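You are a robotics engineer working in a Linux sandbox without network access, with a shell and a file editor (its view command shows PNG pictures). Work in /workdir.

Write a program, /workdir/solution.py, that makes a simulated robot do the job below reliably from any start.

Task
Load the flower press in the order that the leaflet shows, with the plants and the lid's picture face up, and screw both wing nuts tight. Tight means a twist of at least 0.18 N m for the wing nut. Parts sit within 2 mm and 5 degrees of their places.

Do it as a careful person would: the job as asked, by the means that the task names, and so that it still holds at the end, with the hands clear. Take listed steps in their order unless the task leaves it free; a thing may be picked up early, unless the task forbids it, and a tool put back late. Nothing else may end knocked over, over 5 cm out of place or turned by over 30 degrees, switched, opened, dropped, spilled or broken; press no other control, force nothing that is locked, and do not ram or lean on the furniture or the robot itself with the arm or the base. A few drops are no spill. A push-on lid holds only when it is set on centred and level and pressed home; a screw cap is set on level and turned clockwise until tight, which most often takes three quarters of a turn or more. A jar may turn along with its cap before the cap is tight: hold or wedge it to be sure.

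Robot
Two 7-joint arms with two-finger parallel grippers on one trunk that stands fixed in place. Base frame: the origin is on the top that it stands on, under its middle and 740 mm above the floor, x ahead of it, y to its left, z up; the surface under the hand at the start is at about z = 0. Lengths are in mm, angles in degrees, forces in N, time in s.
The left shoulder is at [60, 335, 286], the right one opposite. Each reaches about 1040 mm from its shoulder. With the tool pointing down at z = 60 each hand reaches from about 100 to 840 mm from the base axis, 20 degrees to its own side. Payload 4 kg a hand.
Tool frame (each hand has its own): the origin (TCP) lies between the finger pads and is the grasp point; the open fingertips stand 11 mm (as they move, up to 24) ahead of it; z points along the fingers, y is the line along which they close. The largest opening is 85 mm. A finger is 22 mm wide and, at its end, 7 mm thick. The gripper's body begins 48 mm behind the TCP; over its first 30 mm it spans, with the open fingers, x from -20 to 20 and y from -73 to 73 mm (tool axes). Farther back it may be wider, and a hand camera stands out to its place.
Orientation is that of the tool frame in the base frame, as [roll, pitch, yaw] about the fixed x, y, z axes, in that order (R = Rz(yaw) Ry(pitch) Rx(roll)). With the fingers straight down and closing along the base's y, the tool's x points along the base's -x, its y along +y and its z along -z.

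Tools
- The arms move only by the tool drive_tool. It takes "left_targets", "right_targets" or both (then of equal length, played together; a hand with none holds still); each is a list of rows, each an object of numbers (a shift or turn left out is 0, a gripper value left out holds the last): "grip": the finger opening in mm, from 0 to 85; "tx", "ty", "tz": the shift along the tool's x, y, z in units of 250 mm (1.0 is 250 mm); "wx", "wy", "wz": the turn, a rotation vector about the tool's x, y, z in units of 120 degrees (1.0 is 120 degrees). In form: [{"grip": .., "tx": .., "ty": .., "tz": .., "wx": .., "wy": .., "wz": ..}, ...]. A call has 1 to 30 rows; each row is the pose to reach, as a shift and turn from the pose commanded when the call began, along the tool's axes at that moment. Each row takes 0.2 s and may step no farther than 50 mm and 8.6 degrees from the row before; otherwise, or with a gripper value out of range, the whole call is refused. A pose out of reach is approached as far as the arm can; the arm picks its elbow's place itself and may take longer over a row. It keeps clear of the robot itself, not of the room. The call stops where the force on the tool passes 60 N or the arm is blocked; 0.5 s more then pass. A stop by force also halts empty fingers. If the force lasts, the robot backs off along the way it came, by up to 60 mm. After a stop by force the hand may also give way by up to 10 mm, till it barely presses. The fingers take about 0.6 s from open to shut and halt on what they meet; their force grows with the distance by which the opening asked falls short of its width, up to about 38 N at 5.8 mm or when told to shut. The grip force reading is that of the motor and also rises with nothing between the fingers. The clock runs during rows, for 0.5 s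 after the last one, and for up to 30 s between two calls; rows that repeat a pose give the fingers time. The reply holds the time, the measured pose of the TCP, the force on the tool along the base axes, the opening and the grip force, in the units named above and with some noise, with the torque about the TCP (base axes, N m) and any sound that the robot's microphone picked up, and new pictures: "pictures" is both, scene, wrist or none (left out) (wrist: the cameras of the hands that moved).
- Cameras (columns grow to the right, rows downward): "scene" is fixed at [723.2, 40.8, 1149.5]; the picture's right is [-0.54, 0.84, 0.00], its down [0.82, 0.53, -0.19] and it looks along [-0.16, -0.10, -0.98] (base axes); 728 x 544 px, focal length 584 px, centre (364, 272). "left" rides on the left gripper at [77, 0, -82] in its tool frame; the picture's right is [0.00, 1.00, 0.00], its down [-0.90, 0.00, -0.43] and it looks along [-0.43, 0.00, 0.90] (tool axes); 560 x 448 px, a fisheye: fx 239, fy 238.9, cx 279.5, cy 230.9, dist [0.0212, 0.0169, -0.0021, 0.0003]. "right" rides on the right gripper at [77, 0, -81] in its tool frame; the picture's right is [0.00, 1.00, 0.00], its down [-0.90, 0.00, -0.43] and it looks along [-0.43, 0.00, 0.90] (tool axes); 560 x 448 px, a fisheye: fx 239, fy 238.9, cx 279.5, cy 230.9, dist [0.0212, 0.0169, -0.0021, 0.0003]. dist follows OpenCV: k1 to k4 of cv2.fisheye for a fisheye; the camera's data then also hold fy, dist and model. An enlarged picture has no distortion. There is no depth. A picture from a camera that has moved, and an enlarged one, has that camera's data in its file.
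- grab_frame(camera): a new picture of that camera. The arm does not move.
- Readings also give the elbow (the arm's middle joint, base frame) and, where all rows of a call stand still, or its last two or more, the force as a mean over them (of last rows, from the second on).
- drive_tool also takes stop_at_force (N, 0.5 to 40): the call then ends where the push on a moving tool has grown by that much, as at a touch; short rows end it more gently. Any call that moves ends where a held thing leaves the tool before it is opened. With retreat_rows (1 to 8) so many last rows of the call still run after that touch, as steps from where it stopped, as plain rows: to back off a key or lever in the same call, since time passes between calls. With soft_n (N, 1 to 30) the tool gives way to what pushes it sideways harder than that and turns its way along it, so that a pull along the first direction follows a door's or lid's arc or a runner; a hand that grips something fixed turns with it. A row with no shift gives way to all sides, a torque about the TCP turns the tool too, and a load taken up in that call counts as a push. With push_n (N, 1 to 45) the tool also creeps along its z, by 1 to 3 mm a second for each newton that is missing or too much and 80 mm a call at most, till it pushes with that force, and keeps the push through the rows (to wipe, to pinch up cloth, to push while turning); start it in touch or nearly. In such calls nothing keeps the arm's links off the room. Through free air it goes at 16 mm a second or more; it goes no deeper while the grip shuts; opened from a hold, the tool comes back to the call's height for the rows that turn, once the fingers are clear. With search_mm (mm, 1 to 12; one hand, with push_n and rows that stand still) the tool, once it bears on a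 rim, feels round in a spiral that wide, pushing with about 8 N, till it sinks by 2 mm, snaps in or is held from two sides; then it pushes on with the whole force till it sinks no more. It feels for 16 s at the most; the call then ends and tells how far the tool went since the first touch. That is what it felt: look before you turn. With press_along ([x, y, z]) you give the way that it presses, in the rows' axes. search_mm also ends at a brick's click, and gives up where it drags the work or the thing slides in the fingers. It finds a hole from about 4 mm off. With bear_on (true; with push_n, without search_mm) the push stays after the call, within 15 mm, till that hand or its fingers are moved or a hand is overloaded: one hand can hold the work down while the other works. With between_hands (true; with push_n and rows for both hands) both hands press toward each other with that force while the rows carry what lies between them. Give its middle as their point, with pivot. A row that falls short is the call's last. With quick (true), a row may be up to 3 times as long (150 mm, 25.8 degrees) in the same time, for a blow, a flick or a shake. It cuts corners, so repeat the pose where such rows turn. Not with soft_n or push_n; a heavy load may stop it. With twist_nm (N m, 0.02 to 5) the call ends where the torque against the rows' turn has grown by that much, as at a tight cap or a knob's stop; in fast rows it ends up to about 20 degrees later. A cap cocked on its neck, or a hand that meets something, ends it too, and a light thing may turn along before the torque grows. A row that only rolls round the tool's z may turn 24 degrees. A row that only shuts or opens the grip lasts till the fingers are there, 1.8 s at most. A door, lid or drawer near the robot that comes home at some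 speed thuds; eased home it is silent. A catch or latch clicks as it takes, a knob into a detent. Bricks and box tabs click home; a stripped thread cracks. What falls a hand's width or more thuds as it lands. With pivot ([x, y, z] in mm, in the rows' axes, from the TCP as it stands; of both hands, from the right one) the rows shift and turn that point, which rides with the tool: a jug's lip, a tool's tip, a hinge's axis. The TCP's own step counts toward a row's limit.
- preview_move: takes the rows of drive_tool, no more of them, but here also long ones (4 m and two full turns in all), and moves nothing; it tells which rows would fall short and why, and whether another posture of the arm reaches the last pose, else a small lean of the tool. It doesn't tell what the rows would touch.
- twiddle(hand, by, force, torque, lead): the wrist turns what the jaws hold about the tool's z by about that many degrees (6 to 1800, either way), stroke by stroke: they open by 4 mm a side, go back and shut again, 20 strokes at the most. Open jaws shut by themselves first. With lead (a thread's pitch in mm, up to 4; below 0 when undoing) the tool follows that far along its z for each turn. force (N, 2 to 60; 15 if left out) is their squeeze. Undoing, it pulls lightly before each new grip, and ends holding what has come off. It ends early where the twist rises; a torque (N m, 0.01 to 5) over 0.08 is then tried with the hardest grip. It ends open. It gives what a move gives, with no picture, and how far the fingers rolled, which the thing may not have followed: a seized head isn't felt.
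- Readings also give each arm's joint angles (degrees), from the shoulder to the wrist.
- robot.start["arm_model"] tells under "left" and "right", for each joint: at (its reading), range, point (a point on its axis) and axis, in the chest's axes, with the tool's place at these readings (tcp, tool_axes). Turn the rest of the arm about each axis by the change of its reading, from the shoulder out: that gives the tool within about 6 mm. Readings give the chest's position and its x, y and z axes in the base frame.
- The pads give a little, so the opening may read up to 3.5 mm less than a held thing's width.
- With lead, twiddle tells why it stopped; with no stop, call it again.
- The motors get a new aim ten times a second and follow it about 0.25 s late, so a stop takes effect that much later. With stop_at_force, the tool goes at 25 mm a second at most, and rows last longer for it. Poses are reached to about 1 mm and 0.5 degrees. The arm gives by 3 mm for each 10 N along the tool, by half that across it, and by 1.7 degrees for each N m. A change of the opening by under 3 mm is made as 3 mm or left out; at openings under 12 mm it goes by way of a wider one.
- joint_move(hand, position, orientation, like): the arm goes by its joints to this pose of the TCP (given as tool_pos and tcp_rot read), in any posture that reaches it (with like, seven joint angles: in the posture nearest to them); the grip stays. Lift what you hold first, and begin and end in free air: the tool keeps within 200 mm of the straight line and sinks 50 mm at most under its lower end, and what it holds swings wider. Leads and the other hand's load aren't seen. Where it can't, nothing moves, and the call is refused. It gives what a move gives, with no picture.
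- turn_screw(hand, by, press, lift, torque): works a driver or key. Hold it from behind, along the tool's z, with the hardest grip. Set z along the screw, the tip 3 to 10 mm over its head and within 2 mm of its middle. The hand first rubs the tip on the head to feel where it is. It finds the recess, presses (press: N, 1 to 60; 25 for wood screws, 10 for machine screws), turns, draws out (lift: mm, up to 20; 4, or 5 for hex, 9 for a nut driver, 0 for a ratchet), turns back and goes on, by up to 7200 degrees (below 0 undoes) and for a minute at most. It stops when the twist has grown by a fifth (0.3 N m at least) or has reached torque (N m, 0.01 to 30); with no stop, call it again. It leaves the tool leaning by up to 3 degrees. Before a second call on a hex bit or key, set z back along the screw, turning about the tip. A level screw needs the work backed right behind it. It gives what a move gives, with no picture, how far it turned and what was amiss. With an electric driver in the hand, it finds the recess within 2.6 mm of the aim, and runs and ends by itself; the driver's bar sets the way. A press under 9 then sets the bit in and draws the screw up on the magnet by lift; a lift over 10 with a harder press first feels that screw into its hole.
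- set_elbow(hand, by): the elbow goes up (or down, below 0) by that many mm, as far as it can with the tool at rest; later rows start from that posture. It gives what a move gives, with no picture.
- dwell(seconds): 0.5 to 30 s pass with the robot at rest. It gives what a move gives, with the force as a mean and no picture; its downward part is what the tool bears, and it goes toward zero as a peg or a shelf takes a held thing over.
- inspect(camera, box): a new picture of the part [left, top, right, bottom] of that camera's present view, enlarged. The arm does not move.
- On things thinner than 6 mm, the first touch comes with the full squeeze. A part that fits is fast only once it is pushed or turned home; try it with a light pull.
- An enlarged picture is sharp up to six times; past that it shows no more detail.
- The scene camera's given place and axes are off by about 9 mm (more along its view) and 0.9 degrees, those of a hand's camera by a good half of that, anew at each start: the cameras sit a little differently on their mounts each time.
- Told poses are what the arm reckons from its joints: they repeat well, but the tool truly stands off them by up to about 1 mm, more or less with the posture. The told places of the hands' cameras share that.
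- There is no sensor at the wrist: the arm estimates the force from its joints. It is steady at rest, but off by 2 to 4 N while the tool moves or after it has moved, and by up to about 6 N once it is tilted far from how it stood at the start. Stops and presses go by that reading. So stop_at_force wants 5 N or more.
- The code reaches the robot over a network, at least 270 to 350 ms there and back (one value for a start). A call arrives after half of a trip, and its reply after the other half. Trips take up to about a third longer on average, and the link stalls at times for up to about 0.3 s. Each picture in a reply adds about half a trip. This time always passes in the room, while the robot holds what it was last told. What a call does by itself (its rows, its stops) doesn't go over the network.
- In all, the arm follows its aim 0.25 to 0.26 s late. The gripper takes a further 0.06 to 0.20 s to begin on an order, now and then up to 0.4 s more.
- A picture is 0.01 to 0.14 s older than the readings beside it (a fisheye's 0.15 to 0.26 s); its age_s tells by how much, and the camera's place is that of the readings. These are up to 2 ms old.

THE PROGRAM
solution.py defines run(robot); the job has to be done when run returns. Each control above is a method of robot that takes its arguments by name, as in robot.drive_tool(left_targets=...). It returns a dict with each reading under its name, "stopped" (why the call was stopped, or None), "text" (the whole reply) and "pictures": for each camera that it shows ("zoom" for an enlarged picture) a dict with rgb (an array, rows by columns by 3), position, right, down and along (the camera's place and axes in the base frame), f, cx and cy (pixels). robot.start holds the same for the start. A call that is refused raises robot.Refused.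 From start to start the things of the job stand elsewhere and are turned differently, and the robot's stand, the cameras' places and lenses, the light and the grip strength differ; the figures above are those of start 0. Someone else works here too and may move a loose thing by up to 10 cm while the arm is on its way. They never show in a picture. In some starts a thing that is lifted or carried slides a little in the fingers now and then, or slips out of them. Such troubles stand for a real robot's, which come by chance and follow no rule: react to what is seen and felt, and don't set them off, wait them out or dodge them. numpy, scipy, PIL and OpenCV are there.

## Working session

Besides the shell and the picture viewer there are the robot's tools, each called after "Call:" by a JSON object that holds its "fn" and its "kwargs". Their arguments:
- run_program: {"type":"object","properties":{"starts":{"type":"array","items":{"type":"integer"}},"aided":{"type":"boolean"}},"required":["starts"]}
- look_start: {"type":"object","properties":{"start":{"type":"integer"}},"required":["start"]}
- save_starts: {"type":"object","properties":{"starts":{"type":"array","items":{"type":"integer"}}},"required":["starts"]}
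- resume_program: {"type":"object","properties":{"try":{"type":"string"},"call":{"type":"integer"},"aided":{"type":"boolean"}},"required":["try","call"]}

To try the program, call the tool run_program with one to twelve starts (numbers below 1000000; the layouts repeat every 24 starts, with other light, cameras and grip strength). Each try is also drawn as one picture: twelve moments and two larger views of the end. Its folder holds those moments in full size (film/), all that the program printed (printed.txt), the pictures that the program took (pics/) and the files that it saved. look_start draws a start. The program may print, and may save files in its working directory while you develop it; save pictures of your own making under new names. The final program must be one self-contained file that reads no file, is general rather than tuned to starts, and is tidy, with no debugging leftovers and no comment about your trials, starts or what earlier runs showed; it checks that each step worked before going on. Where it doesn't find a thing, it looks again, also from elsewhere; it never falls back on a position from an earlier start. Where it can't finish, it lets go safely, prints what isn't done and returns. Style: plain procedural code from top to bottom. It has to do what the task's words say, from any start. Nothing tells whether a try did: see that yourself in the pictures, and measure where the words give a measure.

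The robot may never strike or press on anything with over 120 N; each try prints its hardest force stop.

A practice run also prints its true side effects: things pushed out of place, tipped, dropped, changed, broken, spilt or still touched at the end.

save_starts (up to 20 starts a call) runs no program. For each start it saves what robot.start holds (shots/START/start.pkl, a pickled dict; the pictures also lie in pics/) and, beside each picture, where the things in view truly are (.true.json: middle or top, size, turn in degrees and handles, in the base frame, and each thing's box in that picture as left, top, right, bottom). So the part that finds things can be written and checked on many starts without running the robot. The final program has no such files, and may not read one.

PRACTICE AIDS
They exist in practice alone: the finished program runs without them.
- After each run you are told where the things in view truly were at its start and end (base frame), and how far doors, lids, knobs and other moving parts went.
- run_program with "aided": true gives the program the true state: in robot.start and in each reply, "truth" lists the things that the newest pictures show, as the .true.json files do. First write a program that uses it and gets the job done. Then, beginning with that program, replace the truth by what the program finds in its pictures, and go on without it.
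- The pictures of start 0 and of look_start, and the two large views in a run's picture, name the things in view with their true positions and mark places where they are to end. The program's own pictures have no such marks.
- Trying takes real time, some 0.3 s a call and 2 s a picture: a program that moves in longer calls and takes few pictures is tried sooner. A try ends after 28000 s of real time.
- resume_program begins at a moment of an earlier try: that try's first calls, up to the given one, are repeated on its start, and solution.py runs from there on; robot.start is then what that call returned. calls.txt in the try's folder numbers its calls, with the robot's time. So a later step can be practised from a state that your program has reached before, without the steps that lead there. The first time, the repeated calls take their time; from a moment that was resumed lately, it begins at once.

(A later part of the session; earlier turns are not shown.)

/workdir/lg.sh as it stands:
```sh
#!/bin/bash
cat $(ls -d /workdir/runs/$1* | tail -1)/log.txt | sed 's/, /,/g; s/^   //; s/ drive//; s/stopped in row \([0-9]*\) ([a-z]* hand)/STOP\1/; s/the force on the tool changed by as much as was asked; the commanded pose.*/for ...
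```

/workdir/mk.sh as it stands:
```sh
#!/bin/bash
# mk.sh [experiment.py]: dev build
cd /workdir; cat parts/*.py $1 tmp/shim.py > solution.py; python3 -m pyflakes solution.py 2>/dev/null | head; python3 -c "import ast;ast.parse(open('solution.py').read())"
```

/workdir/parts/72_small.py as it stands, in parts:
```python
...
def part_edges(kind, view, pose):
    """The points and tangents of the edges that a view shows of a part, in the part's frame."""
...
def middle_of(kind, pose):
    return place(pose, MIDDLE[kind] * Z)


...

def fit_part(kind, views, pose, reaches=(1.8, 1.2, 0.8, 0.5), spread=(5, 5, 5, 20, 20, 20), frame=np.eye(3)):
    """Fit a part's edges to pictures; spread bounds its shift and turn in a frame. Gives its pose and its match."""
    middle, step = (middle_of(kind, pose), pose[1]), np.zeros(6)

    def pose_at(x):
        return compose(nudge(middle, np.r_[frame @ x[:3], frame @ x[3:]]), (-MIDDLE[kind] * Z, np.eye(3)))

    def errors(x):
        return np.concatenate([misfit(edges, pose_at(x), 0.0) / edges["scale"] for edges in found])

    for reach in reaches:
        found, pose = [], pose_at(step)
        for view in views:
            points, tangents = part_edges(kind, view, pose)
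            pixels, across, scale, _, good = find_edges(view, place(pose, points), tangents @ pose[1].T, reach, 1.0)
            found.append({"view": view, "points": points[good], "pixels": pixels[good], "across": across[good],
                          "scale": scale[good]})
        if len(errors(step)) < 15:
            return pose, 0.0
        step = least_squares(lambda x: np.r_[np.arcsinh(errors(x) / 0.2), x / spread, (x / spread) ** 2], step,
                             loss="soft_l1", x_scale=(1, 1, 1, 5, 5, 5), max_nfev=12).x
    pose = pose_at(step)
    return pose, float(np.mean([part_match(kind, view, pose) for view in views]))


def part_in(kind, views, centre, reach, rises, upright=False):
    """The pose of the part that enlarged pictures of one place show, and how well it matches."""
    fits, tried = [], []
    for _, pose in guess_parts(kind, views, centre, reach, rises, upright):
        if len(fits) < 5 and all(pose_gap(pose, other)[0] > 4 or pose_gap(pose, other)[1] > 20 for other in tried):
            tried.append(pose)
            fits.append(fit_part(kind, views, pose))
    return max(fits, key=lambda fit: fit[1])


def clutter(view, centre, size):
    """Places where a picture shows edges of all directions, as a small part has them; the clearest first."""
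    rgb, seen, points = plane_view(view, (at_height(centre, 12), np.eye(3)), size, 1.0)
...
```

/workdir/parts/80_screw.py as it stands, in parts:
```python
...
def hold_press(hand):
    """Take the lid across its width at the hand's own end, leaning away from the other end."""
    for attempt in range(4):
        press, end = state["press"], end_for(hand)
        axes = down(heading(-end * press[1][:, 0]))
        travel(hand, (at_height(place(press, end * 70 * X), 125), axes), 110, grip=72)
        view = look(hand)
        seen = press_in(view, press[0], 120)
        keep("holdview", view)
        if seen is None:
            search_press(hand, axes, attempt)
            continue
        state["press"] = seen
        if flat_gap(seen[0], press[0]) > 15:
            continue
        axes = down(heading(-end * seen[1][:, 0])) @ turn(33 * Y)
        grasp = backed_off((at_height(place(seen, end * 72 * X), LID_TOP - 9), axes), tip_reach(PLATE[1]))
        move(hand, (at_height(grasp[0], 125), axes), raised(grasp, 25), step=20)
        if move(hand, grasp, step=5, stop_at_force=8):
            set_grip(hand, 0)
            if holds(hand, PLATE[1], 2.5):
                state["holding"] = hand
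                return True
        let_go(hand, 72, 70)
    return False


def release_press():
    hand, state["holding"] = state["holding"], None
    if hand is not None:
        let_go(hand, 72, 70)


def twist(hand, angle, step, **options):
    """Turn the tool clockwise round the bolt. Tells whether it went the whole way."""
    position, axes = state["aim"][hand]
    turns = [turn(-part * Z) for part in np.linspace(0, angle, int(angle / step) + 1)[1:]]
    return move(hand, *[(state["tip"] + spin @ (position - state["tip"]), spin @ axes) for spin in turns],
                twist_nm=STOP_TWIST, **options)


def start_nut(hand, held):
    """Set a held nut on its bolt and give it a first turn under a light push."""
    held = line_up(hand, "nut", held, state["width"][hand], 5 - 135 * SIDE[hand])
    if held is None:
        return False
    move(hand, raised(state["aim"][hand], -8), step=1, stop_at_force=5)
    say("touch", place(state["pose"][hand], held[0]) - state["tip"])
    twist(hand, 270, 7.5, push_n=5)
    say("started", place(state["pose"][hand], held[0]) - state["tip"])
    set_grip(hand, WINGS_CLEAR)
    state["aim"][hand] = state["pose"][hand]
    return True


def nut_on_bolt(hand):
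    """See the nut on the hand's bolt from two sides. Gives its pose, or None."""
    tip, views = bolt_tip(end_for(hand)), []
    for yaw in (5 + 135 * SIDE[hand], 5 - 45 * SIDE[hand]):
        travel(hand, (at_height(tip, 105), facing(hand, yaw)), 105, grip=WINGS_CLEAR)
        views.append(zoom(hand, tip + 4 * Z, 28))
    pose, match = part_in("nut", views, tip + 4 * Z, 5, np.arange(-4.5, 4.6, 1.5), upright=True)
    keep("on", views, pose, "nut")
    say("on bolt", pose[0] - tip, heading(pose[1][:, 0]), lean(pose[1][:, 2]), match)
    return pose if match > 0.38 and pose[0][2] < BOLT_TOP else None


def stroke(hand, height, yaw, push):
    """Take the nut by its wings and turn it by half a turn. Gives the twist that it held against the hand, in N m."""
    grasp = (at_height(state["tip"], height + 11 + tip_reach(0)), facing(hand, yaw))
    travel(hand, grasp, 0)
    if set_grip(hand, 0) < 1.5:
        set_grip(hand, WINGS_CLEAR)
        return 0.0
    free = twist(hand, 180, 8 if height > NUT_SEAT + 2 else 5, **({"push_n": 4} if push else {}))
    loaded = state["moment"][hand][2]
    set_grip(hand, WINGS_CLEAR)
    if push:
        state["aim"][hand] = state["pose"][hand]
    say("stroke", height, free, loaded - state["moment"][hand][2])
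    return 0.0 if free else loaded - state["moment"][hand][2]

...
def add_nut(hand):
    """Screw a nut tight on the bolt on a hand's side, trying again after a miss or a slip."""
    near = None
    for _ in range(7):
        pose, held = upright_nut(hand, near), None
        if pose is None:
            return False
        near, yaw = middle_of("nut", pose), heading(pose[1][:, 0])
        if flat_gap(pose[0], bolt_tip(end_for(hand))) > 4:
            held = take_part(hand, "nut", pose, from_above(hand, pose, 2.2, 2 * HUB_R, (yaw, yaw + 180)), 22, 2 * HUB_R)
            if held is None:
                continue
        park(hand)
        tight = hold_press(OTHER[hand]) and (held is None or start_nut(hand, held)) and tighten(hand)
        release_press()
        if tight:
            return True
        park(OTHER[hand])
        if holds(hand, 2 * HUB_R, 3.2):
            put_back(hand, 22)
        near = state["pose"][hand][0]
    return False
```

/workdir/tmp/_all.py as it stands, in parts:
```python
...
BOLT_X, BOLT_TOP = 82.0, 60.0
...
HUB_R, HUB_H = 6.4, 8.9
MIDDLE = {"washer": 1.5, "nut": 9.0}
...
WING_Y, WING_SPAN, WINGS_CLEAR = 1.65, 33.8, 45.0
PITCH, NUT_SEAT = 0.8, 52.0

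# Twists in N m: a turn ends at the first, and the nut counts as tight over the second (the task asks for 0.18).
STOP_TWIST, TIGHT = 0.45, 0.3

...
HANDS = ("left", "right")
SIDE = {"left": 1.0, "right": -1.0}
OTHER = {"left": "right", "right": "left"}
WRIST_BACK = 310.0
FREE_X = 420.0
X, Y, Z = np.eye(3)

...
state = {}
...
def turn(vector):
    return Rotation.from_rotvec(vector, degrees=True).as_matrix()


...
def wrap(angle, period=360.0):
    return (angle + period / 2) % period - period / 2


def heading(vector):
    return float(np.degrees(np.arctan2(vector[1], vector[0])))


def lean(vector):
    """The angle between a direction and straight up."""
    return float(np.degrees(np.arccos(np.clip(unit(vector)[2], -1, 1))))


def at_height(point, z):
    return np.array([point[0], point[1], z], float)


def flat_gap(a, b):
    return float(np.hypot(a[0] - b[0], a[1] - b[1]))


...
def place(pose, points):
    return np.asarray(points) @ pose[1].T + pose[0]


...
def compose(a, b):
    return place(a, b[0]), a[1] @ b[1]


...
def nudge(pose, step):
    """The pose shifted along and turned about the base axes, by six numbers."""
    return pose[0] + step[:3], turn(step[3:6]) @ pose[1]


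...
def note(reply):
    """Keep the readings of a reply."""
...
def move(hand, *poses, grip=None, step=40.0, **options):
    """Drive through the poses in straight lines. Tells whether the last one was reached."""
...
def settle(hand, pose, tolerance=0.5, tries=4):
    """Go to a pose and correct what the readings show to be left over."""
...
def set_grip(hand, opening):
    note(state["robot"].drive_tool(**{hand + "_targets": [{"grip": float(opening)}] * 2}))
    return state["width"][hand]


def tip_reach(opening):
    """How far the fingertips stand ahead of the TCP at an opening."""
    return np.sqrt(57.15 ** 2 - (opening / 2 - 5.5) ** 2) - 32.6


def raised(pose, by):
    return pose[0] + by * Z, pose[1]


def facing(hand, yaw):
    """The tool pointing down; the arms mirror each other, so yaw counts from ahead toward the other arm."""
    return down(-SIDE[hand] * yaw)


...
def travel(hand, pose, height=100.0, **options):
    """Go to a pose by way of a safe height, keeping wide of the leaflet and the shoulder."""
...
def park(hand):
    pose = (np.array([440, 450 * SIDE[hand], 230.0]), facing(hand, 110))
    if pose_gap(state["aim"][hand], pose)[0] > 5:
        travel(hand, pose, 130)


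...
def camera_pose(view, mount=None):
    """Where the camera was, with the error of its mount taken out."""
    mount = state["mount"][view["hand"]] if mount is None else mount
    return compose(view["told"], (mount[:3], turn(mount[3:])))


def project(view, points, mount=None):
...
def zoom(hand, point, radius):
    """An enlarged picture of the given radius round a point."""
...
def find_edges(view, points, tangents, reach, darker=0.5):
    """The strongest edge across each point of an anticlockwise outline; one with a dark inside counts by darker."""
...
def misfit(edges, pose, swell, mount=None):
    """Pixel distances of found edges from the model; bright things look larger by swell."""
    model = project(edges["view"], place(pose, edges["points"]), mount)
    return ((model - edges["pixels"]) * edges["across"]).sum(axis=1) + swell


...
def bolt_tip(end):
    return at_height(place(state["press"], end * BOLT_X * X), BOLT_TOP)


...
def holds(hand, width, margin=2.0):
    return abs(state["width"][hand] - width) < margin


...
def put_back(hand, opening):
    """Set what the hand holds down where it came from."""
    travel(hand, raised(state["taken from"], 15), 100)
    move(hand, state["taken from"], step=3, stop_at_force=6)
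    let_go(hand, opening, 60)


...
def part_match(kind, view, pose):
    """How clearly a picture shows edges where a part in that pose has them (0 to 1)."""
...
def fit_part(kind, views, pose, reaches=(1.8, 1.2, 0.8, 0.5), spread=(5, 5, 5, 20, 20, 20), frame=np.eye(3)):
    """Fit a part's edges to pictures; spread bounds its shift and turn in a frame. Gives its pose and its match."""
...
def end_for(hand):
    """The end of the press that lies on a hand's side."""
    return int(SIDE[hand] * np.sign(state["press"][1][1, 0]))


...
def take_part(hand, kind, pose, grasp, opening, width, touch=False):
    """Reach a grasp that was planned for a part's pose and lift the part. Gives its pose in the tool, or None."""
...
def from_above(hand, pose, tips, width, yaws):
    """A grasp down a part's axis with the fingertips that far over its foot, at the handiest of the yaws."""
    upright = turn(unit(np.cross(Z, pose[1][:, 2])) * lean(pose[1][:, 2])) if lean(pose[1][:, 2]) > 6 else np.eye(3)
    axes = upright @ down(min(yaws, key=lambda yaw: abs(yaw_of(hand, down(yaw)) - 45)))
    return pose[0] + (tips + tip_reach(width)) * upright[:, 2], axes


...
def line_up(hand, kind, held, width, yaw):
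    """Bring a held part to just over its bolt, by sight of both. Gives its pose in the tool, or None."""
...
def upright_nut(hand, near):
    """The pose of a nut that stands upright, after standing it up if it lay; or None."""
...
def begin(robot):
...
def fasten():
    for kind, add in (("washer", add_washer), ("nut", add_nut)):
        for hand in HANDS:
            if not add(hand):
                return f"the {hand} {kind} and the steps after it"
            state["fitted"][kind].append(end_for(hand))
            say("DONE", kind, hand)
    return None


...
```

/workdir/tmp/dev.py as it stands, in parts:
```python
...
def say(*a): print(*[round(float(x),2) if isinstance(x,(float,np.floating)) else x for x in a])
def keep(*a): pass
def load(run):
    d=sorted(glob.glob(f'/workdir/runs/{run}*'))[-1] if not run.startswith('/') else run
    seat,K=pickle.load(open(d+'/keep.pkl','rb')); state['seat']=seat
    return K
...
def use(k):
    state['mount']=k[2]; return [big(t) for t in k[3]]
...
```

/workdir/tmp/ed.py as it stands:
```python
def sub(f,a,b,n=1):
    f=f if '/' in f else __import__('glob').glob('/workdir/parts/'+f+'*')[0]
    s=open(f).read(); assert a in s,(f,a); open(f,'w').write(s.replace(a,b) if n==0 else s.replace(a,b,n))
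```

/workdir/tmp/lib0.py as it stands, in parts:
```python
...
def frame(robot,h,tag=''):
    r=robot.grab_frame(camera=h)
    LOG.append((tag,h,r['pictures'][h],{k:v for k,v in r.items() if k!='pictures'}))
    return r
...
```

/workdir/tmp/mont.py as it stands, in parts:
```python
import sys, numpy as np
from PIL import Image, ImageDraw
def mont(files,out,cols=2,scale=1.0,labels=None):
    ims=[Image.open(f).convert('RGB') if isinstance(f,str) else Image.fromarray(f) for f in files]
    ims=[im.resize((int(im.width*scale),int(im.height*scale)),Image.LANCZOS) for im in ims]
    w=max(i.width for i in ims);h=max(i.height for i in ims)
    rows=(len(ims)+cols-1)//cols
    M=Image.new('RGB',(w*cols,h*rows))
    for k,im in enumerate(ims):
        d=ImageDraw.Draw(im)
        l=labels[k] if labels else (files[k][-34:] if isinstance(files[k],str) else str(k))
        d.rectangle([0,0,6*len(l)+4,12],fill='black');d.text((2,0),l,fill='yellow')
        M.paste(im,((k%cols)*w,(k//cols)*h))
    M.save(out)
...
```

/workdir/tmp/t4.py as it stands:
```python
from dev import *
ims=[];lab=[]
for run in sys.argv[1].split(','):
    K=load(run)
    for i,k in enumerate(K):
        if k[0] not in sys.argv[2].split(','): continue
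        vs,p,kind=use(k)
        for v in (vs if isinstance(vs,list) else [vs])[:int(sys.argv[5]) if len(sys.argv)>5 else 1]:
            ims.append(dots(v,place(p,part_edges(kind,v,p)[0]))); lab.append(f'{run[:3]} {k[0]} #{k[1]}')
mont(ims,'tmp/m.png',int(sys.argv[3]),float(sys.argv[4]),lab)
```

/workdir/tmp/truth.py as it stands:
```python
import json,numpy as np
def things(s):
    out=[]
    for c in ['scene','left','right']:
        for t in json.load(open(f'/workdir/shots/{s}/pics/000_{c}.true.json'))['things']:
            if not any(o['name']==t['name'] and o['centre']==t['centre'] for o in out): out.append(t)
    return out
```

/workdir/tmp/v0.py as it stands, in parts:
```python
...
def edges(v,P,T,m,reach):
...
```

View /workdir/tmp/m.png

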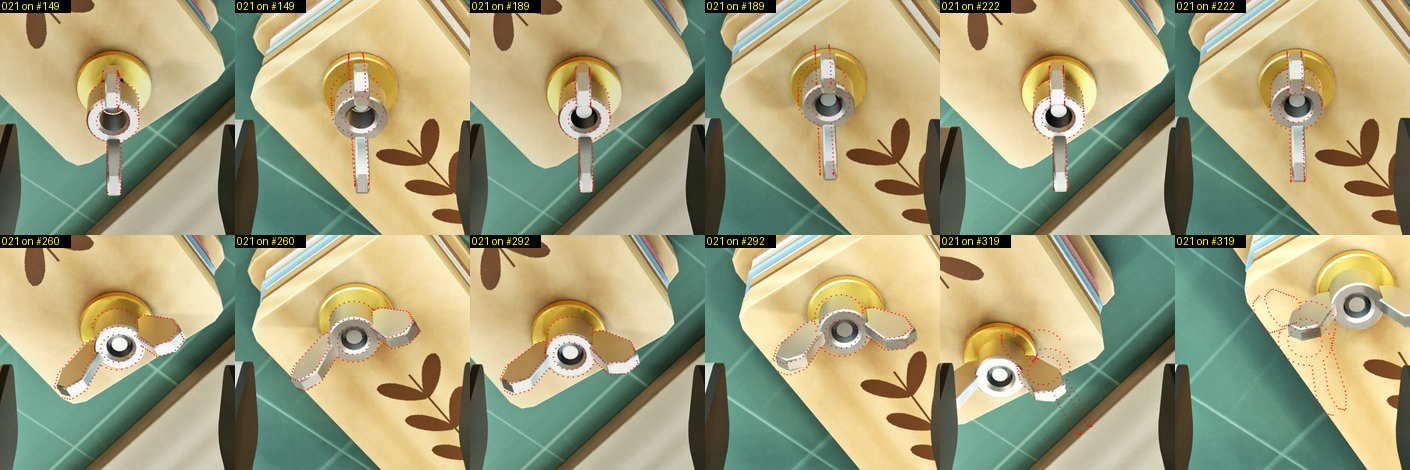

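```bash
cd /workdir && cat > tmp/t6.py <<'E'
from dev import *
import time
for run,tags in (('021_start4',('on','part')),('017_start7',('part',))):
    K=load(run)
    for i,k in enumerate(K):
        if k[0] not in tags or k[1]>330: continue
        vs,p,kind=use(k)
        if kind!='nut': continue
        m0=np.mean([part_match(kind,v,p) for v in vs])
        out=[]
        for dz in (0,-1.2,1.2,-2.4,2.4):
            g=raised(p,dz)
            if lean(p[1][:,2])<15: g=(g[0],turn(heading(p[1][:,0])*Z))
            t=time.process_time(); q,m=fit_part(kind,vs,g,spread=(5,5,5,2,2,20) if k[0]=='on' else (5,5,5,20,20,20)); out.append((round(m,2),round(q[0][2],1),round(lean(q[1][:,2]))))
        say(run[:3],k[0],k[1],m0,out,time.process_time()-t)
E
python3 tmp/t6.py | sed 's/np.float64//g'
```

```text
021 part 89 0.65 [(0.65, (6.0), 74), (0.65, (6.0), 74), (0.65, (6.0), 74), (0.65, (6.0), 74), (0.65, (6.0), 74)] 0.52
021 part 113 0.62 [(0.62, (49.0), 0), (0.62, (49.0), 0), (0.62, (49.0), 0), (0.62, (49.0), 0), (0.62, (49.0), 0)] 0.48
021 on 149 0.4 [(0.4, (56.5), 1), (0.4, (56.5), 1), (0.4, (56.5), 1), (0.37, (55.2), 2), (0.4, (56.5), 1)] 0.15
021 on 189 0.37 [(0.36, (53.5), 1), (0.36, (53.5), 1), (0.36, (53.5), 1), (0.36, (52.3), 1), (0.38, (53.6), 2)] 0.14
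021 part 211 0.62 [(0.62, (54.7), 0), (0.62, (54.7), 0), (0.62, (54.7), 0), (0.62, (54.7), 0), (0.61, (54.7), 0)] 0.41
021 on 222 0.56 [(0.59, (54.7), 2), (0.58, (54.7), 2), (0.58, (54.7), 1), (0.57, (54.3), 2), (0.58, (54.7), 1)] 0.15
021 on 260 0.55 [(0.55, (53.3), 1), (0.55, (53.3), 1), (0.55, (53.3), 1), (0.56, (53.3), 1), (0.55, (53.3), 1)] 0.15
021 on 292 0.55 [(0.55, (53.5), 2), (0.55, (53.5), 2), (0.55, (53.5), 2), (0.55, (53.5), 2), (0.55, (53.5), 2)] 0.14
021 on 319 0.18 [(0.13, (59.4), 1), (0.12, (58.4), 2), (0.14, (60.5), 4), (0.14, (56.1), 2), (0.14, (61.1), 2)] 0.15
017 part 90 0.63 [(0.63, (14.6), 89), (0.63, (14.6), 89), (0.63, (14.6), 89), (0.63, (14.6), 89), (0.63, (14.6), 89)] 0.45
017 part 120 0.37 [(0.6, (49.5), 0), (0.61, (49.5), 0), (0.6, (49.5), 0), (0.6, (49.5), 0), (0.53, (49.4), 2)] 0.53
017 part 128 0.6 [(0.59, (49.5), 1), (0.6, (49.5), 1), (0.6, (49.5), 1), (0.59, (49.5), 1), (0.59, (49.5), 1)] 0.46
```

```bash
cd /workdir && cat > tmp/t6.py <<'E'
from dev import *
K=load('021_start4')
for i,k in enumerate(K):
    if k[0]!='on' or k[1]>300: continue
    vs,p,kind=use(k)
    o=[]
    for v in vs:
        z={149:57.7,189:55.2}.get(k[1],p[0][2])
        fs=[fit_part(kind,[v],(at_height(p[0],z)+[dx,dy,0],turn(heading(p[1][:,0])*Z)),spread=(5,5,.05,.1,.1,10)) for dx in (-1.5,0,1.5) for dy in (-1.5,0,1.5)]
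        q,m=max(fs,key=lambda f:f[1]); o+=[q[0],heading(q[1][:,0]),m]
    say(k[1],p[0],*o)
    q,m=fit_part(kind,vs,((o[0]+o[3])/2,q[1]),spread=(5,5,5,1,1,20)); say('   ',q[0],m)
E
python3 tmp/t6.py;  ./lg.sh 021_start4 400 | sed -E "s/ J\[[-0-9,]*,([-0-9]+)\]/ J\1/; s/\{'twist_nm': 0.45\}/T/; s/the torque grew.*//" | awk '/^#138 /,/^#154 /' | cut -c1-170
```

```text
149 [481.18 155.81  56.15] [480.98 155.28  57.7 ] 40.82 0.6 [481.48 154.49  57.7 ] 40.89 0.63
    [481.46 155.87  56.48] 0.39
189 [481.41 157.05  53.72] [481.06 156.36  55.2 ] 41.86 0.58 [482.04 155.83  55.2 ] 41.74 0.59
    [481.74 157.01  53.56] 0.37
222 [481.3  156.04  54.7 ] [481.34 156.29  54.7 ] 41.75 0.6 [481.76 155.98  54.7 ] 41.7 0.6
    [481.57 156.15  54.68] 0.59
260 [480.92 156.02  53.29] [480.31 156.56  53.28] 159.08 0.62 [480.95 156.05  53.28] 158.82 0.55
    [480.87 156.06  53.29] 0.56
292 [485.26 154.49  53.51] [485.3  154.44  53.49] 143.75 0.63 [486.12 153.84  53.49] 143.92 0.6
    [485.41 154.37  53.5 ] 0.55
#138 l [480.8,153.6,89.1] [-179.9,0.1,129.8] F[0.8,0.5,-2.4] M[-0.02,0.1,0.01] w12.8/41.9 J-146  
#139 l [481.7,154.2,89.1] [179.9,-0.1,130.2] F[0.8,0.0,-1.8] M[-0.04,-0.03,-0.11] w12.8/42.0 J-147  
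#140 l [481.7,154.3,84.4] [179.9,-0.1,130.2] F[0.7,1.7,-0.8] M[-0.36,0.0,-0.06] w12.8/42.1 J-146 {'stop_at_force': 5} STOP8: force
[140 645s] touch [ 0.12  0.4  -1.52]
#141 l [480.5,154.3,84.2] [179.7,-0.3,32.7] F[-0.8,2.1,2.9] M[-0.16,0.07,-0.07] w12.8/42.1 J-69 {'twist_nm': 0.45,'push_n': 5} 
#142 l [480.6,155.7,83.5] [-179.8,-0.5,-64.6] F[-2.0,0.5,3.3] M[-0.04,0.03,-0.01] w12.8/41.6 J10 {'twist_nm': 0.45,'push_n': 5} 
#143 l [482.0,155.1,83.6] [-179.7,0.2,-139.6] F[-1.3,2.0,3.8] M[-0.18,0.09,-0.13] w12.8/42.1 J74 {'twist_nm': 0.45,'push_n': 5} 
[143 655s] started [-0.48 -0.59 -2.33]
#144 l [482.0,155.1,83.6] [-179.7,0.2,-139.6] F[0.1,0.9,-0.7] M[-0.21,0.03,-0.15] w44.8/0.1 J74  
#145 l [480.6,155.8,102.9] [180.0,0.0,-140.1] F[-0.1,-0.4,-0.7] M[0.01,-0.11,-0.05] w44.8/0.1 J76  
#147 l [480.5,156.1,102.7] [-180.0,0.0,-42.4] F[-0.9,0.9,-2.0] M[-0.14,-0.21,-0.06] w44.8/0.0 J-5  
#148 l [480.8,156.0,102.6] [179.9,0.2,39.8] F[0.1,0.2,-1.6] M[0.04,-0.04,-0.21] w44.8/0.0 J-70  
[149 666s] on bolt [ 1.11  0.12 -3.85] 42.29 5.18 0.4
#150 l [481.5,155.9,88.5] [-179.9,0.3,41.9] F[1.3,-0.3,-0.7] M[0.17,0.21,-0.1] w44.8/0.1 J-72  
#151 l [482.2,156.2,91.4] [180.0,0.2,41.8] F[-0.7,0.5,3.1] M[0.07,0.07,-0.16] w3.6/37.1 J-72  
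#152 l [481.4,153.9,91.1] [-179.9,0.0,-56.0] F[1.2,-3.0,2.4] M[-0.07,0.24,0.01] w3.2/37.6 J5 T 
#153 l [480.5,154.4,90.8] [179.9,0.0,-137.9] F[-2.1,-1.3,3.6] M[-0.08,0.14,-0.03] w3.2/37.8 J73 T 
#154 l [480.3,154.5,90.8] [179.9,0.1,-137.8] F[1.1,0.9,-0.8] M[-0.1,0.2,-0.05] w44.8/0.0 J73  
```

```bash
cd /workdir && python3 - <<'E'
import sys; sys.path.insert(0,'tmp')
from ed import sub
s=open('parts/72_small.py').read()
a=s.index('def fit_part'); b=s.index('def part_in')
s=s[:a]+'''def fit_part(kind, views, pose, reaches=(1.8, 1.2, 0.8, 0.5), spread=(5, 5, 5, 20, 20, 20), frame=np.eye(3)):
    """Fit a part's edges to pictures; spread bounds its shift and turn in a frame. Gives its pose and its match."""
    middle = (middle_of(kind, pose), pose[1])
    scales = [view["f"][0] / np.linalg.norm(middle[0] - camera_pose(view)[0]) for view in views]
    step = np.zeros(6 + 2 * len(views))

    def pose_at(x):
        return compose(nudge(middle, np.r_[frame @ x[:3], frame @ x[3:6]]), (-MIDDLE[kind] * Z, np.eye(3)))

    def slipped(x):
        """Each picture may be off by a little, as the arm is."""
        return [dict(view, c=view["c"] + scale * slip) for view, scale, slip in zip(views, scales, x[6:].reshape(-1, 2))]

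    def residuals(x):
        errors = [misfit(dict(edges, view=view), pose_at(x), 0.0) / edges["scale"] for edges, view in zip(found, slipped(x))]
        return np.r_[np.arcsinh(np.concatenate(errors) / 0.2), x[:6] / spread, (x[:6] / spread) ** 2, x[6:] / VIEW_SLIP]

    for reach in reaches:
        found, pose = [], pose_at(step)
        for view in slipped(step):
            points, tangents = part_edges(kind, view, pose)
            pixels, across, scale, _, good = find_edges(view, place(pose, points), tangents @ pose[1].T, reach, 1.0)
            found.append({"points": points[good], "pixels": pixels[good], "across": across[good], "scale": scale[good]})
        if sum(len(edges["points"]) for edges in found) < 15:
            return pose, 0.0
        step = least_squares(residuals, step, loss="soft_l1", x_scale=np.r_[1, 1, 1, 5, 5, 5, np.ones(len(step) - 6)],
                             max_nfev=12).x
    pose = pose_at(step)
    return pose, float(np.mean([part_match(kind, view, pose) for view in slipped(step)]))


'''+s[b:]
open('parts/72_small.py','w').write(s)
sub('10','WRIST_BACK = 310.0\n','WRIST_BACK = 310.0\nVIEW_SLIP = 0.25\n')
sub('72','''            fits.append(fit_part(kind, views, pose))
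    return max(fits, key=lambda fit: fit[1])''','''            fits.append(fit_part(kind, views, pose))
    pose = max(fits, key=lambda fit: fit[1])[0]
    if len(views) > 1:
        axes = turn(heading(pose[1][:, 0]) * Z) if lean(pose[1][:, 2]) < 12 else pose[1]
        fits += [fit_part(kind, views, (pose[0] + rise * Z, axes), (1.2, 0.8, 0.5)) for rise in (-1.2, 0, 1.2)]
    return max(fits, key=lambda fit: fit[1])''')
E
cat > tmp/t6.py <<'E'
from dev import *
import time
for run,tags in (('021_start4',('on','part')),('017_start7',('part',))):
    K=load(run)
    for i,k in enumerate(K):
        if k[0] not in tags or k[1]>345: continue
        vs,p,kind=use(k)
        t=time.process_time()
        c=middle_of(kind,p)+[1,-1,0]
        q,m=part_in(kind,vs,at_height(c,64),5,np.arange(-4.5,4.6,1.5),True) if k[0]=='on' else part_in(kind,vs,c+2*Z,9,np.arange(-10.5,10.6,1.5))
        say(run[:3],k[0],kind,k[1],p[0],q[0],lean(q[1][:,2]),m,time.process_time()-t)
E
python3 tmp/t6.py | sed 's/np.float64//g'
```

```text
021 part washer 15 [539.32 446.47  17.65] [539.23 446.63  14.83] 1.83 0.77 4.04
021 part washer 54 [ 552.26 -363.12   18.1 ] [ 552.24 -363.43   16.25] 2.1 0.74 3.9
021 part nut 89 [383.23 484.8    6.03] [383.32 484.96   5.  ] 73.82 0.66 7.09
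021 part nut 113 [480.59 123.97  49.01] [480.54 123.94  49.02] 0.57 0.62 7.09
021 on nut 149 [481.18 155.81  56.15] [481.23 155.14  57.66] 2.0 0.62 1.38
021 on nut 189 [481.41 157.05  53.72] [481.79 156.07  54.85] 2.15 0.58 1.39
021 part nut 211 [481.26 156.27  54.68] [481.17 156.35  53.94] 0.28 0.62 7.12
021 on nut 222 [481.3  156.04  54.7 ] [481.7  156.25  54.63] 2.05 0.59 1.39
021 on nut 260 [480.92 156.02  53.29] [480.88 156.51  52.17] 0.19 0.6 1.32
021 on nut 292 [485.26 154.49  53.51] [485.96 154.57  51.67] 0.23 0.63 1.33
021 on nut 319 [486.32 154.5   58.53] [489.69 150.33  50.96] 6.64 0.2 1.35
021 part nut 340 [497.05 150.37  52.19] [497.01 150.49  51.57] 0.25 0.62 7.05
017 part washer 15 [539.3 447.1  17.8] [539.28 447.34  15.3 ] 1.99 0.76 3.78
017 part washer 52 [ 543.98 -371.41   18.09] [ 544.   -371.49   15.9 ] 0.74 0.75 3.82
017 part nut 90 [391.21 450.87  14.59] [391.13 450.89  13.53] 89.34 0.65 6.73
017 part nut 120 [416.2  119.8   49.53] [416.26 119.62  49.21] 0.17 0.62 7.5
017 part nut 128 [416.42 119.71  49.5 ] [416.17 119.79  49.19] 0.35 0.62 6.99
```

```bash
cd /workdir && python3 - <<'E'
import sys; sys.path.insert(0,'tmp')
from ed import sub
sub('72','''    pose = pose_at(step)
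    return pose, float(np.mean([part_match(kind, view, pose) for view in slipped(step)]))
''','''    pose = pose_at(step)
    match = float(np.mean([part_match(kind, view, pose) for view in slipped(step)]))
    middle = middle_of(kind, pose)
    rates = np.vstack([(project(view, middle + frame.T) - project(view, middle)).T / scale for view, scale in zip(views, scales)])
    shift = np.linalg.solve(rates.T @ rates + np.diag((0.1 / np.array(spread[:3])) ** 2), rates.T @ step[6:])
    return (pose[0] + frame @ shift, pose[1]), match
''')
E
python3 tmp/t6.py | sed 's/np.float64//g'
```

```text
021 part washer 15 [539.32 446.47  17.65] [539.29 446.42  17.72] 1.83 0.77 3.85
021 part washer 54 [ 552.26 -363.12   18.1 ] [ 552.23 -363.12   18.16] 2.1 0.74 3.77
021 part nut 89 [383.23 484.8    6.03] [383.3  484.84   6.12] 73.82 0.66 6.94
021 part nut 113 [480.59 123.97  49.01] [480.53 123.95  49.06] 0.56 0.62 7.06
021 on nut 149 [481.18 155.81  56.15] [481.35 155.02  57.77] 2.0 0.62 1.38
021 on nut 189 [481.41 157.05  53.72] [481.7  156.23  54.91] 2.2 0.58 1.42
021 part nut 211 [481.26 156.27  54.68] [481.24 156.26  54.61] 0.28 0.62 6.93
021 on nut 222 [481.3  156.04  54.7 ] [481.68 156.27  54.66] 1.94 0.6 1.37
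021 on nut 260 [480.92 156.02  53.29] [480.6  156.28  53.08] 0.16 0.6 1.34
021 on nut 292 [485.26 154.49  53.51] [485.7  154.19  53.17] 0.23 0.63 1.33
021 on nut 319 [486.32 154.5   58.53] [489.71 150.34  50.93] 6.64 0.2 1.35
021 part nut 340 [497.05 150.37  52.19] [497.06 150.38  52.15] 0.25 0.62 6.94
017 part washer 15 [539.3 447.1  17.8] [539.3  447.09  17.73] 1.99 0.76 3.77
017 part washer 52 [ 543.98 -371.41   18.09] [ 543.95 -371.32   18.04] 0.66 0.74 3.93
017 part nut 90 [391.21 450.87  14.59] [391.2  450.77  14.58] 89.34 0.65 6.71
017 part nut 120 [416.2  119.8   49.53] [416.24 119.6   49.38] 0.21 0.62 7.53
017 part nut 128 [416.42 119.71  49.5 ] [416.15 119.7   49.27] 0.35 0.62 7.13
```

```bash
cd /workdir && python3 - <<'E'
import sys; sys.path.insert(0,'tmp')
from ed import sub
s=open('parts/80_screw.py').read()
a=s.index('def twist'); 
s=s[:a]+'''def start_nut(hand, held):
    """Set a held nut on its bolt and give it a first turn under a light push."""
    held = line_up(hand, "nut", held, state["width"][hand], 5 - 135 * SIDE[hand])
    if held is None:
        return False
    move(hand, raised(state["aim"][hand], -8), step=1, stop_at_force=5)
    say("touch", place(state["pose"][hand], held[0]) - state["tip"])
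    tip, (position, axes) = state["tip"], state["aim"][hand]
    spins = [turn(-angle * Z) for angle in np.arange(7.5, 271, 7.5)]
    move(hand, *[(tip + spin @ (position - tip), spin @ axes) for spin in spins], push_n=5, twist_nm=STOP_TWIST)
    say("started", place(state["pose"][hand], held[0]) - state["tip"])
    set_grip(hand, WINGS_CLEAR)
    state["aim"][hand] = state["pose"][hand]
    return True


def stroke_axes(hand, angle):
    """The tool's axes when it has come that far in a clockwise stroke of half a turn."""
    return facing(hand, 28 + SIDE[hand] * (angle - 90))


def stroke_angle(hand, axes):
    """Where in a stroke the fingers lie flat against wings that run along the x of these axes."""
    return wrap(heading(stroke_axes(hand, 70)[:, 0]) - heading(axes[:, 0]), 180) + 70


def roll_rows(angle, step):
    return [{"wz": float(part / 120)} for part in np.linspace(0, angle, int(abs(angle) / step) + 2)[1:]]


def play(hand, rows, **options):
    """Run rows that only roll and shift along the tool's z. Tells whether they ran to their end."""
    stopped = note(state["robot"].drive_tool(**{hand + "_targets": rows}, **options))["stopped"]
    goal = compose(state["aim"][hand], (250 * rows[-1].get("tz", 0) * Z, turn(120 * rows[-1].get("wz", 0) * Z)))
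    state["aim"][hand] = state["pose"][hand] if stopped else goal
    return not stopped


def nut_on_bolt(hand):
    """See the nut on the hand's bolt from two sides. Gives its pose, or None."""
    tip = bolt_tip(end_for(hand))
    travel(hand, (at_height(tip, 107), stroke_axes(hand, 180)), 107, grip=WINGS_CLEAR)
    views = [zoom(hand, tip + 4 * Z, 30)]
    play(hand, roll_rows(-180, 23))
    views.append(zoom(hand, tip + 4 * Z, 30))
    pose, match = part_in("nut", views, tip + 4 * Z, 8, np.arange(-4.5, 4.6, 1.5), upright=True)
    keep("on", views, pose, "nut")
    say("on bolt", pose[0] - tip, heading(pose[1][:, 0]), lean(pose[1][:, 2]), match)
    return pose if match > 0.4 and pose[0][2] < BOLT_TOP else None


def lasting_twist(hand):
    """Turn a little farther and let go. Gives the twist that the nut held against the resting hand, in N m."""
    rows = roll_rows(6, 2.5)
    play(hand, rows + rows[-1:] * 2)
    loaded = state["moment"][hand][2]
    set_grip(hand, WINGS_CLEAR)
    return loaded - state["moment"][hand][2]


def run_down(hand, pose):
    """Turn a nut by its wings, stroke by stroke, till it stops the hand. Gives the twist that it holds."""
    angle, height = stroke_angle(hand, pose[1]), pose[0][2]
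    play(hand, roll_rows(angle, 23))
    settle(hand, (at_height(pose[0], height + 12 + tip_reach(0)), stroke_axes(hand, angle)), 0.7, 2)
    for _ in range(17):
        play(hand, [{"grip": 0.0}, {"tz": 1.5 / 250}])
        if state["width"][hand] < 1.5:
            break
        if play(hand, roll_rows(180 - angle, 12.5 if height > NUT_SEAT + 2.5 else 6.5), twist_nm=STOP_TWIST):
            sink, back, angle = min(PITCH * (180 - angle) / 360, max(height - NUT_SEAT, 0)), -180, 0
            height -= sink
        else:
            torque = lasting_twist(hand)
            say("stopped", height, torque, state["width"][hand])
            if torque > TIGHT:
                return torque
            angle, sink = stroke_angle(hand, state["pose"][hand][1]), 0
            back = wrap(heading(state["aim"][hand][1][:, 0]) - heading(stroke_axes(hand, angle)[:, 0]) + 90) - 90
        rows = [{"grip": WINGS_CLEAR}] + roll_rows(back, 23)
        play(hand, rows + [dict(rows[-1], tz=(sink - 1.5) / 250)])
    set_grip(hand, WINGS_CLEAR)
    return 0.0


def tighten(hand):
    """Run the nut down its bolt till it is tight, and see that it sits on the washer."""
    torque = 0.0
    for _ in range(4):
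        pose = nut_on_bolt(hand)
        if pose is None:
            return False
        if torque > TIGHT and pose[0][2] < NUT_SEAT + 2.3:
            return True
        torque = run_down(hand, pose)
    return False


def add_nut(hand):
    """Screw a nut tight on the bolt on a hand's side, trying again after a miss or a slip."""
    near = None
    for _ in range(7):
        pose, held = upright_nut(hand, near), None
        if pose is None:
            return False
        near, yaw = middle_of("nut", pose), heading(pose[1][:, 0])
        if pose[0][2] < NUT_SEAT - 1.3 or flat_gap(pose[0], bolt_tip(end_for(hand))) > 25:
            held = take_part(hand, "nut", pose, from_above(hand, pose, 2.2, 2 * HUB_R, (yaw, yaw + 180)), 22, 2 * HUB_R)
            if held is None:
                continue
        tight = hold_press(OTHER[hand]) and (held is None or start_nut(hand, held)) and tighten(hand)
        release_press()
        if tight:
            return True
        park(OTHER[hand])
        if holds(hand, 2 * HUB_R, 3.2):
            put_back(hand, 22)
        near = state["pose"][hand][0]
    return False


def check_nut(hand):
    """Try a nut again that was tightened before the other one."""
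    tight = hold_press(OTHER[hand]) and tighten(hand)
    release_press()
    return tight

'''
open('parts/80_screw.py','w').write(s)
sub('80','''    for attempt in range(4):
        press, end = state["press"], end_for(hand)''','''    park(OTHER[hand])
    for attempt in range(4):
        press, end = state["press"], end_for(hand)''')
sub('10','PITCH, NUT_SEAT = 0.8, 52.0','PITCH, NUT_SEAT = 1.0, 52.0')
sub('10','STOP_TWIST, TIGHT = 0.45, 0.3','STOP_TWIST, TIGHT = 0.42, 0.32')
sub('90','''            say("DONE", kind, hand)
    return None''','''            say("DONE", kind, hand)
    return None if check_nut(HANDS[0]) else "the last check of the first nut"''')
E
cat > tmp/e8.py <<'E'
def run(robot):
    begin(robot)
    for h in HANDS:
        park(OTHER[h])
        travel(h,(np.array([470,80*SIDE[h],107.]),stroke_axes(h,180)),107,grip=45)
        for k in range(2):
            rows = [{"grip": WINGS_CLEAR}] + roll_rows(-180, 23)
            play(h, rows + [dict(rows[-1], tz=(0.5 - 1.5) / 250)])
            say(stroke_angle(h,state['pose'][h][1]),state['aim'][h][0])
            play(h, [{"grip": 0.0}, {"tz": 1.5 / 250}])
            play(h, roll_rows(180, 12.5 if k else 6.5), twist_nm=STOP_TWIST)
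        say(lasting_twist(h))
E
./mk.sh tmp/e8.py
```

```text
(no output)
```

Call:
{"fn": "run_program", "kwargs": {"starts": [7]}}

```text
start 7: the program ran to its end; ended at 66 s after 21 calls; force stops 0; side effects: none; picture: runs/022_start7/film.png
truly, at the start (base frame, mm): flower press base middle [442.0, 71.0, 30.0], turned 108.0 degrees; corrugated card middle [422.0, -234.0, 20.0], turned 88.0 degrees; daisy sheet middle [586.0, -240.0, 20.0], turned 88.0 degrees; blotter middle [340.0, -232.0, 20.0], turned 88.0 degrees; corrugated card middle [578.0, 313.0, 20.0], turned 90.0 degrees; fern sheet middle [414.0, 313.0, 20.0], turned 90.0 degrees; blotter middle [496.0, 313.0, 20.0], turned 90.0 degrees; corrugated card middle [504.0, -237.0, 20.0], turned 88.0 degrees; press lid middle [253.0, 366.0, 17.0], turned -19.0 degrees; brass washer middle [544.0, -372.0, 20.0], turned 88.0 degrees; brass washer middle [540.0, 446.0, 20.0], turned 90.0 degrees; wing nut middle [469.0, -369.0, 19.0], turned 178.0 degrees; wing nut middle [387.0, 458.0, 15.0], turned -147.0 degrees; fern sheet board middle [455.0, 340.0, 11.0], turned 90.0 degrees; flower press leaflet middle [170.0, 32.0, 133.0], turned 90.0 degrees; daisy sheet board middle [462.0, -263.0, 11.0], turned 88.0 degrees
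truly, at the end (base frame, mm): flower press base middle [442.0, 71.0, 30.0], turned 108.0 degrees; corrugated card middle [422.0, -234.0, 20.0], turned 88.0 degrees; daisy sheet middle [586.0, -240.0, 20.0], turned 88.0 degrees; blotter middle [340.0, -232.0, 20.0], turned 88.0 degrees; corrugated card middle [578.0, 313.0, 20.0], turned 90.0 degrees; fern sheet middle [414.0, 313.0, 20.0], turned 90.0 degrees; blotter middle [496.0, 313.0, 20.0], turned 90.0 degrees; corrugated card middle [504.0, -237.0, 20.0], turned 88.0 degrees; press lid middle [253.0, 366.0, 17.0], turned -19.0 degrees; brass washer middle [544.0, -372.0, 20.0], turned 88.0 degrees; brass washer middle [540.0, 446.0, 20.0], turned 90.0 degrees; wing nut middle [469.0, -369.0, 19.0], turned 178.0 degrees; wing nut middle [387.0, 458.0, 15.0], turned -147.0 degrees; daisy sheet board middle [462.0, -263.0, 11.0], turned 88.0 degrees; fern sheet board middle [455.0, 340.0, 11.0], turned 90.0 degrees; flower press leaflet middle [170.0, 32.0, 133.0], turned 90.0 degrees
```

```bash
cd /workdir; ./lg.sh 022_start7 400 | sed -E "s/\{'twist_nm': 0.42\}/T/; s/the torque grew.*//" | cut -c1-170; cat runs/022_start7/calls.txt | awk '{printf "%s ",$2}'
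```

```text
#1 r [439.9,-451.0,230.0] [-179.9,0.1,110.0] F[1.3,0.5,-1.2] M[-0.25,0.3,-0.02] w85.1/0.0 J[-23,17,-6,101,2,62,125]  
#2 l [470.3,79.7,107.0] [179.9,0.2,-117.9] F[-1.4,0.6,1.1] M[-0.14,-0.29,0.05] w45.1/0.0 J[18,38,-21,95,17,50,72]  
#3 l [470.4,80.2,108.0] [-180.0,-0.1,62.0] F[-1.4,-0.1,1.1] M[0.09,-0.21,0.13] w45.1/0.1 J[68,50,65,98,-49,66,-51]  
[3 9s] 0.0 [470.  80. 108.]
#4 l [470.7,80.4,106.9] [-180.0,-0.1,61.9] F[-1.1,0.1,1.3] M[0.09,-0.25,0.14] w0.0/25.7 J[68,50,64,98,-49,66,-51]  
#5 l [469.8,79.7,106.9] [-179.9,0.3,-118.3] F[-1.9,0.3,-0.1] M[-0.05,-0.44,-0.03] w0.0/25.4 J[44,36,19,97,-14,49,100] T 
#6 l [470.2,79.9,107.2] [-180.0,-0.4,62.2] F[-1.7,0.7,0.0] M[0.0,-0.4,0.07] w45.5/0.1 J[73,61,82,98,-62,79,-42]  
[6 21s] -0.2 [470.   80.  107.5]
#7 l [470.0,79.9,106.2] [-180.0,-0.3,62.1] F[-1.8,0.9,0.4] M[0.05,-0.33,0.06] w0.0/28.7 J[73,61,81,98,-62,79,-42]  
#8 l [470.6,80.7,105.8] [-179.9,0.2,-118.2] F[-1.4,-0.4,0.1] M[0.12,-0.34,0.11] w0.0/28.5 J[59,42,45,97,-35,55,117] T 
#9 l [469.8,80.2,105.8] [-179.9,0.2,-123.9] F[-1.3,-0.2,0.6] M[0.08,-0.29,0.07] w0.0/28.2 J[58,41,43,98,-33,55,122]  
#10 l [469.8,80.2,105.6] [-179.9,0.2,-123.9] F[-1.3,-0.3,0.7] M[0.09,-0.3,0.07] w45.5/0.0 J[58,41,43,98,-33,55,122]  
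[10 30s] 0.0
#11 l [440.0,450.5,230.0] [-179.9,-0.1,-109.9] F[-2.6,0.6,-0.7] M[-0.08,-0.57,0.04] w45.1/0.1 J[24,23,58,103,-22,66,151]  
#12 r [456.3,-248.1,162.3] [179.9,0.0,16.1] F[-3.2,-0.4,-1.7] M[0.01,-0.39,-0.04] w45.1/0.1 J[16,23,6,107,-3,50,8]  
#13 r [470.3,-79.8,106.9] [180.0,0.0,-62.0] F[-0.3,-1.5,0.5] M[0.1,0.12,-0.04] w45.1/0.0 J[47,37,25,97,-20,50,-76]  
#14 r [470.1,-80.1,107.6] [179.8,0.0,118.1] F[0.6,-1.6,-0.4] M[0.2,0.16,-0.06] w45.1/0.1 J[-4,55,-65,95,54,67,43]  
[14 44s] -0.1 [470. -80. 108.]
#15 r [470.4,-80.3,106.7] [179.8,0.0,118.0] F[1.8,-1.3,-0.7] M[0.15,0.33,-0.03] w0.0/29.4 J[-4,55,-65,95,54,67,43]  
#16 r [469.7,-80.0,106.8] [-180.0,0.0,-62.1] F[0.2,-1.4,0.0] M[0.02,0.28,-0.08] w0.0/28.8 J[18,38,-20,96,16,49,-108] T 
#17 r [470.3,-79.7,107.3] [179.9,0.1,118.1] F[-0.1,-0.7,-0.1] M[0.01,0.17,-0.05] w45.1/0.0 J[-7,66,-82,94,67,81,34]  
[17 56s] -0.1 [470.  -80.  107.5]
#18 r [469.6,-79.9,105.7] [179.9,0.2,118.0] F[-1.4,-1.4,-0.7] M[0.1,0.05,-0.05] w0.0/28.2 J[-7,66,-82,95,67,81,34]  
#19 r [470.1,-80.6,105.7] [180.0,0.2,-62.1] F[-0.4,0.9,-0.5] M[-0.37,-0.06,-0.19] w0.0/28.5 J[3,46,-47,95,38,57,-126] T 
#20 r [470.1,-80.2,106.4] [-180.0,0.2,-67.8] F[-0.8,-1.7,-1.3] M[0.03,0.04,-0.16] w0.0/27.6 J[4,45,-45,95,37,56,-130]  
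#21 r [470.0,-80.2,106.1] [-180.0,0.2,-67.8] F[-0.9,-1.7,-1.2] M[0.04,0.02,-0.16] w45.5/0.0 J[4,45,-45,95,37,56,-130]  
[21 66s] 0.0
2.9 5.5 9.1 10.7 17.1 21.4 23.1 26.9 28.8 30.5 33.8 37.1 40.2 43.8 45.4 51.8 56.1 57.7 62.5 64.2 65.9 
```

```bash
cd /workdir && python3 - <<'E'
import sys; sys.path.insert(0,'tmp')
from ed import sub
sub('80','roll_rows(-180, 23)','roll_rows(-180, 12.5)')
sub('80','roll_rows(angle, 23)','roll_rows(angle, 12.5)')
sub('80','roll_rows(back, 23)','roll_rows(back, 12.5)')
sub('80','def roll_rows(angle, step):','def roll_rows(angle, step=12.5):')
sub('80','roll_rows(-180, 12.5)','roll_rows(-180)')
sub('80','roll_rows(angle, 12.5)','roll_rows(angle)')
sub('80','roll_rows(back, 12.5)','roll_rows(back)')
sub('80','roll_rows(180 - angle, 12.5 if height > NUT_SEAT + 2.5 else 6.5)','roll_rows(180 - angle, 12.5 if height > NUT_SEAT + 2.5 else 7.5)')
E
./mk.sh; df -h /workdir | tail -1; du -sh runs; cat tmp/sum.py
```

```text
/dev/vda        252G  3.0G   79G   4% /
1.4G	runs
import sys,glob,re
for d in sorted(glob.glob(f'/workdir/runs/{sys.argv[1]}*')):
    try: L=open(d+'/log.txt').read().split('\n')
    except Exception: print(d,'nolog'); continue
    s=[re.sub(r'^\[\d+ \d+s\] ','',l) for l in L if l.startswith('[')]
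    ent=''.join('+' if 'True' in l else '-' for l in s if l.startswith('entered'))
    print(d.split('/')[-1],'rise',[l.split()[1] for l in s if l.startswith('rise')],'ent',ent,'grasps',sum(l.startswith('grasp') for l in s),
      [l[:60] for l in s if re.match('FAILED|NO',l)], 'TB' if any('Traceback' in l for l in L) else '', set(re.sub(r'[\d.]+','#',l)[8:90] for l in L if l.startswith('   TEXT') and 'force on the tool changed' not in l) or '')
```

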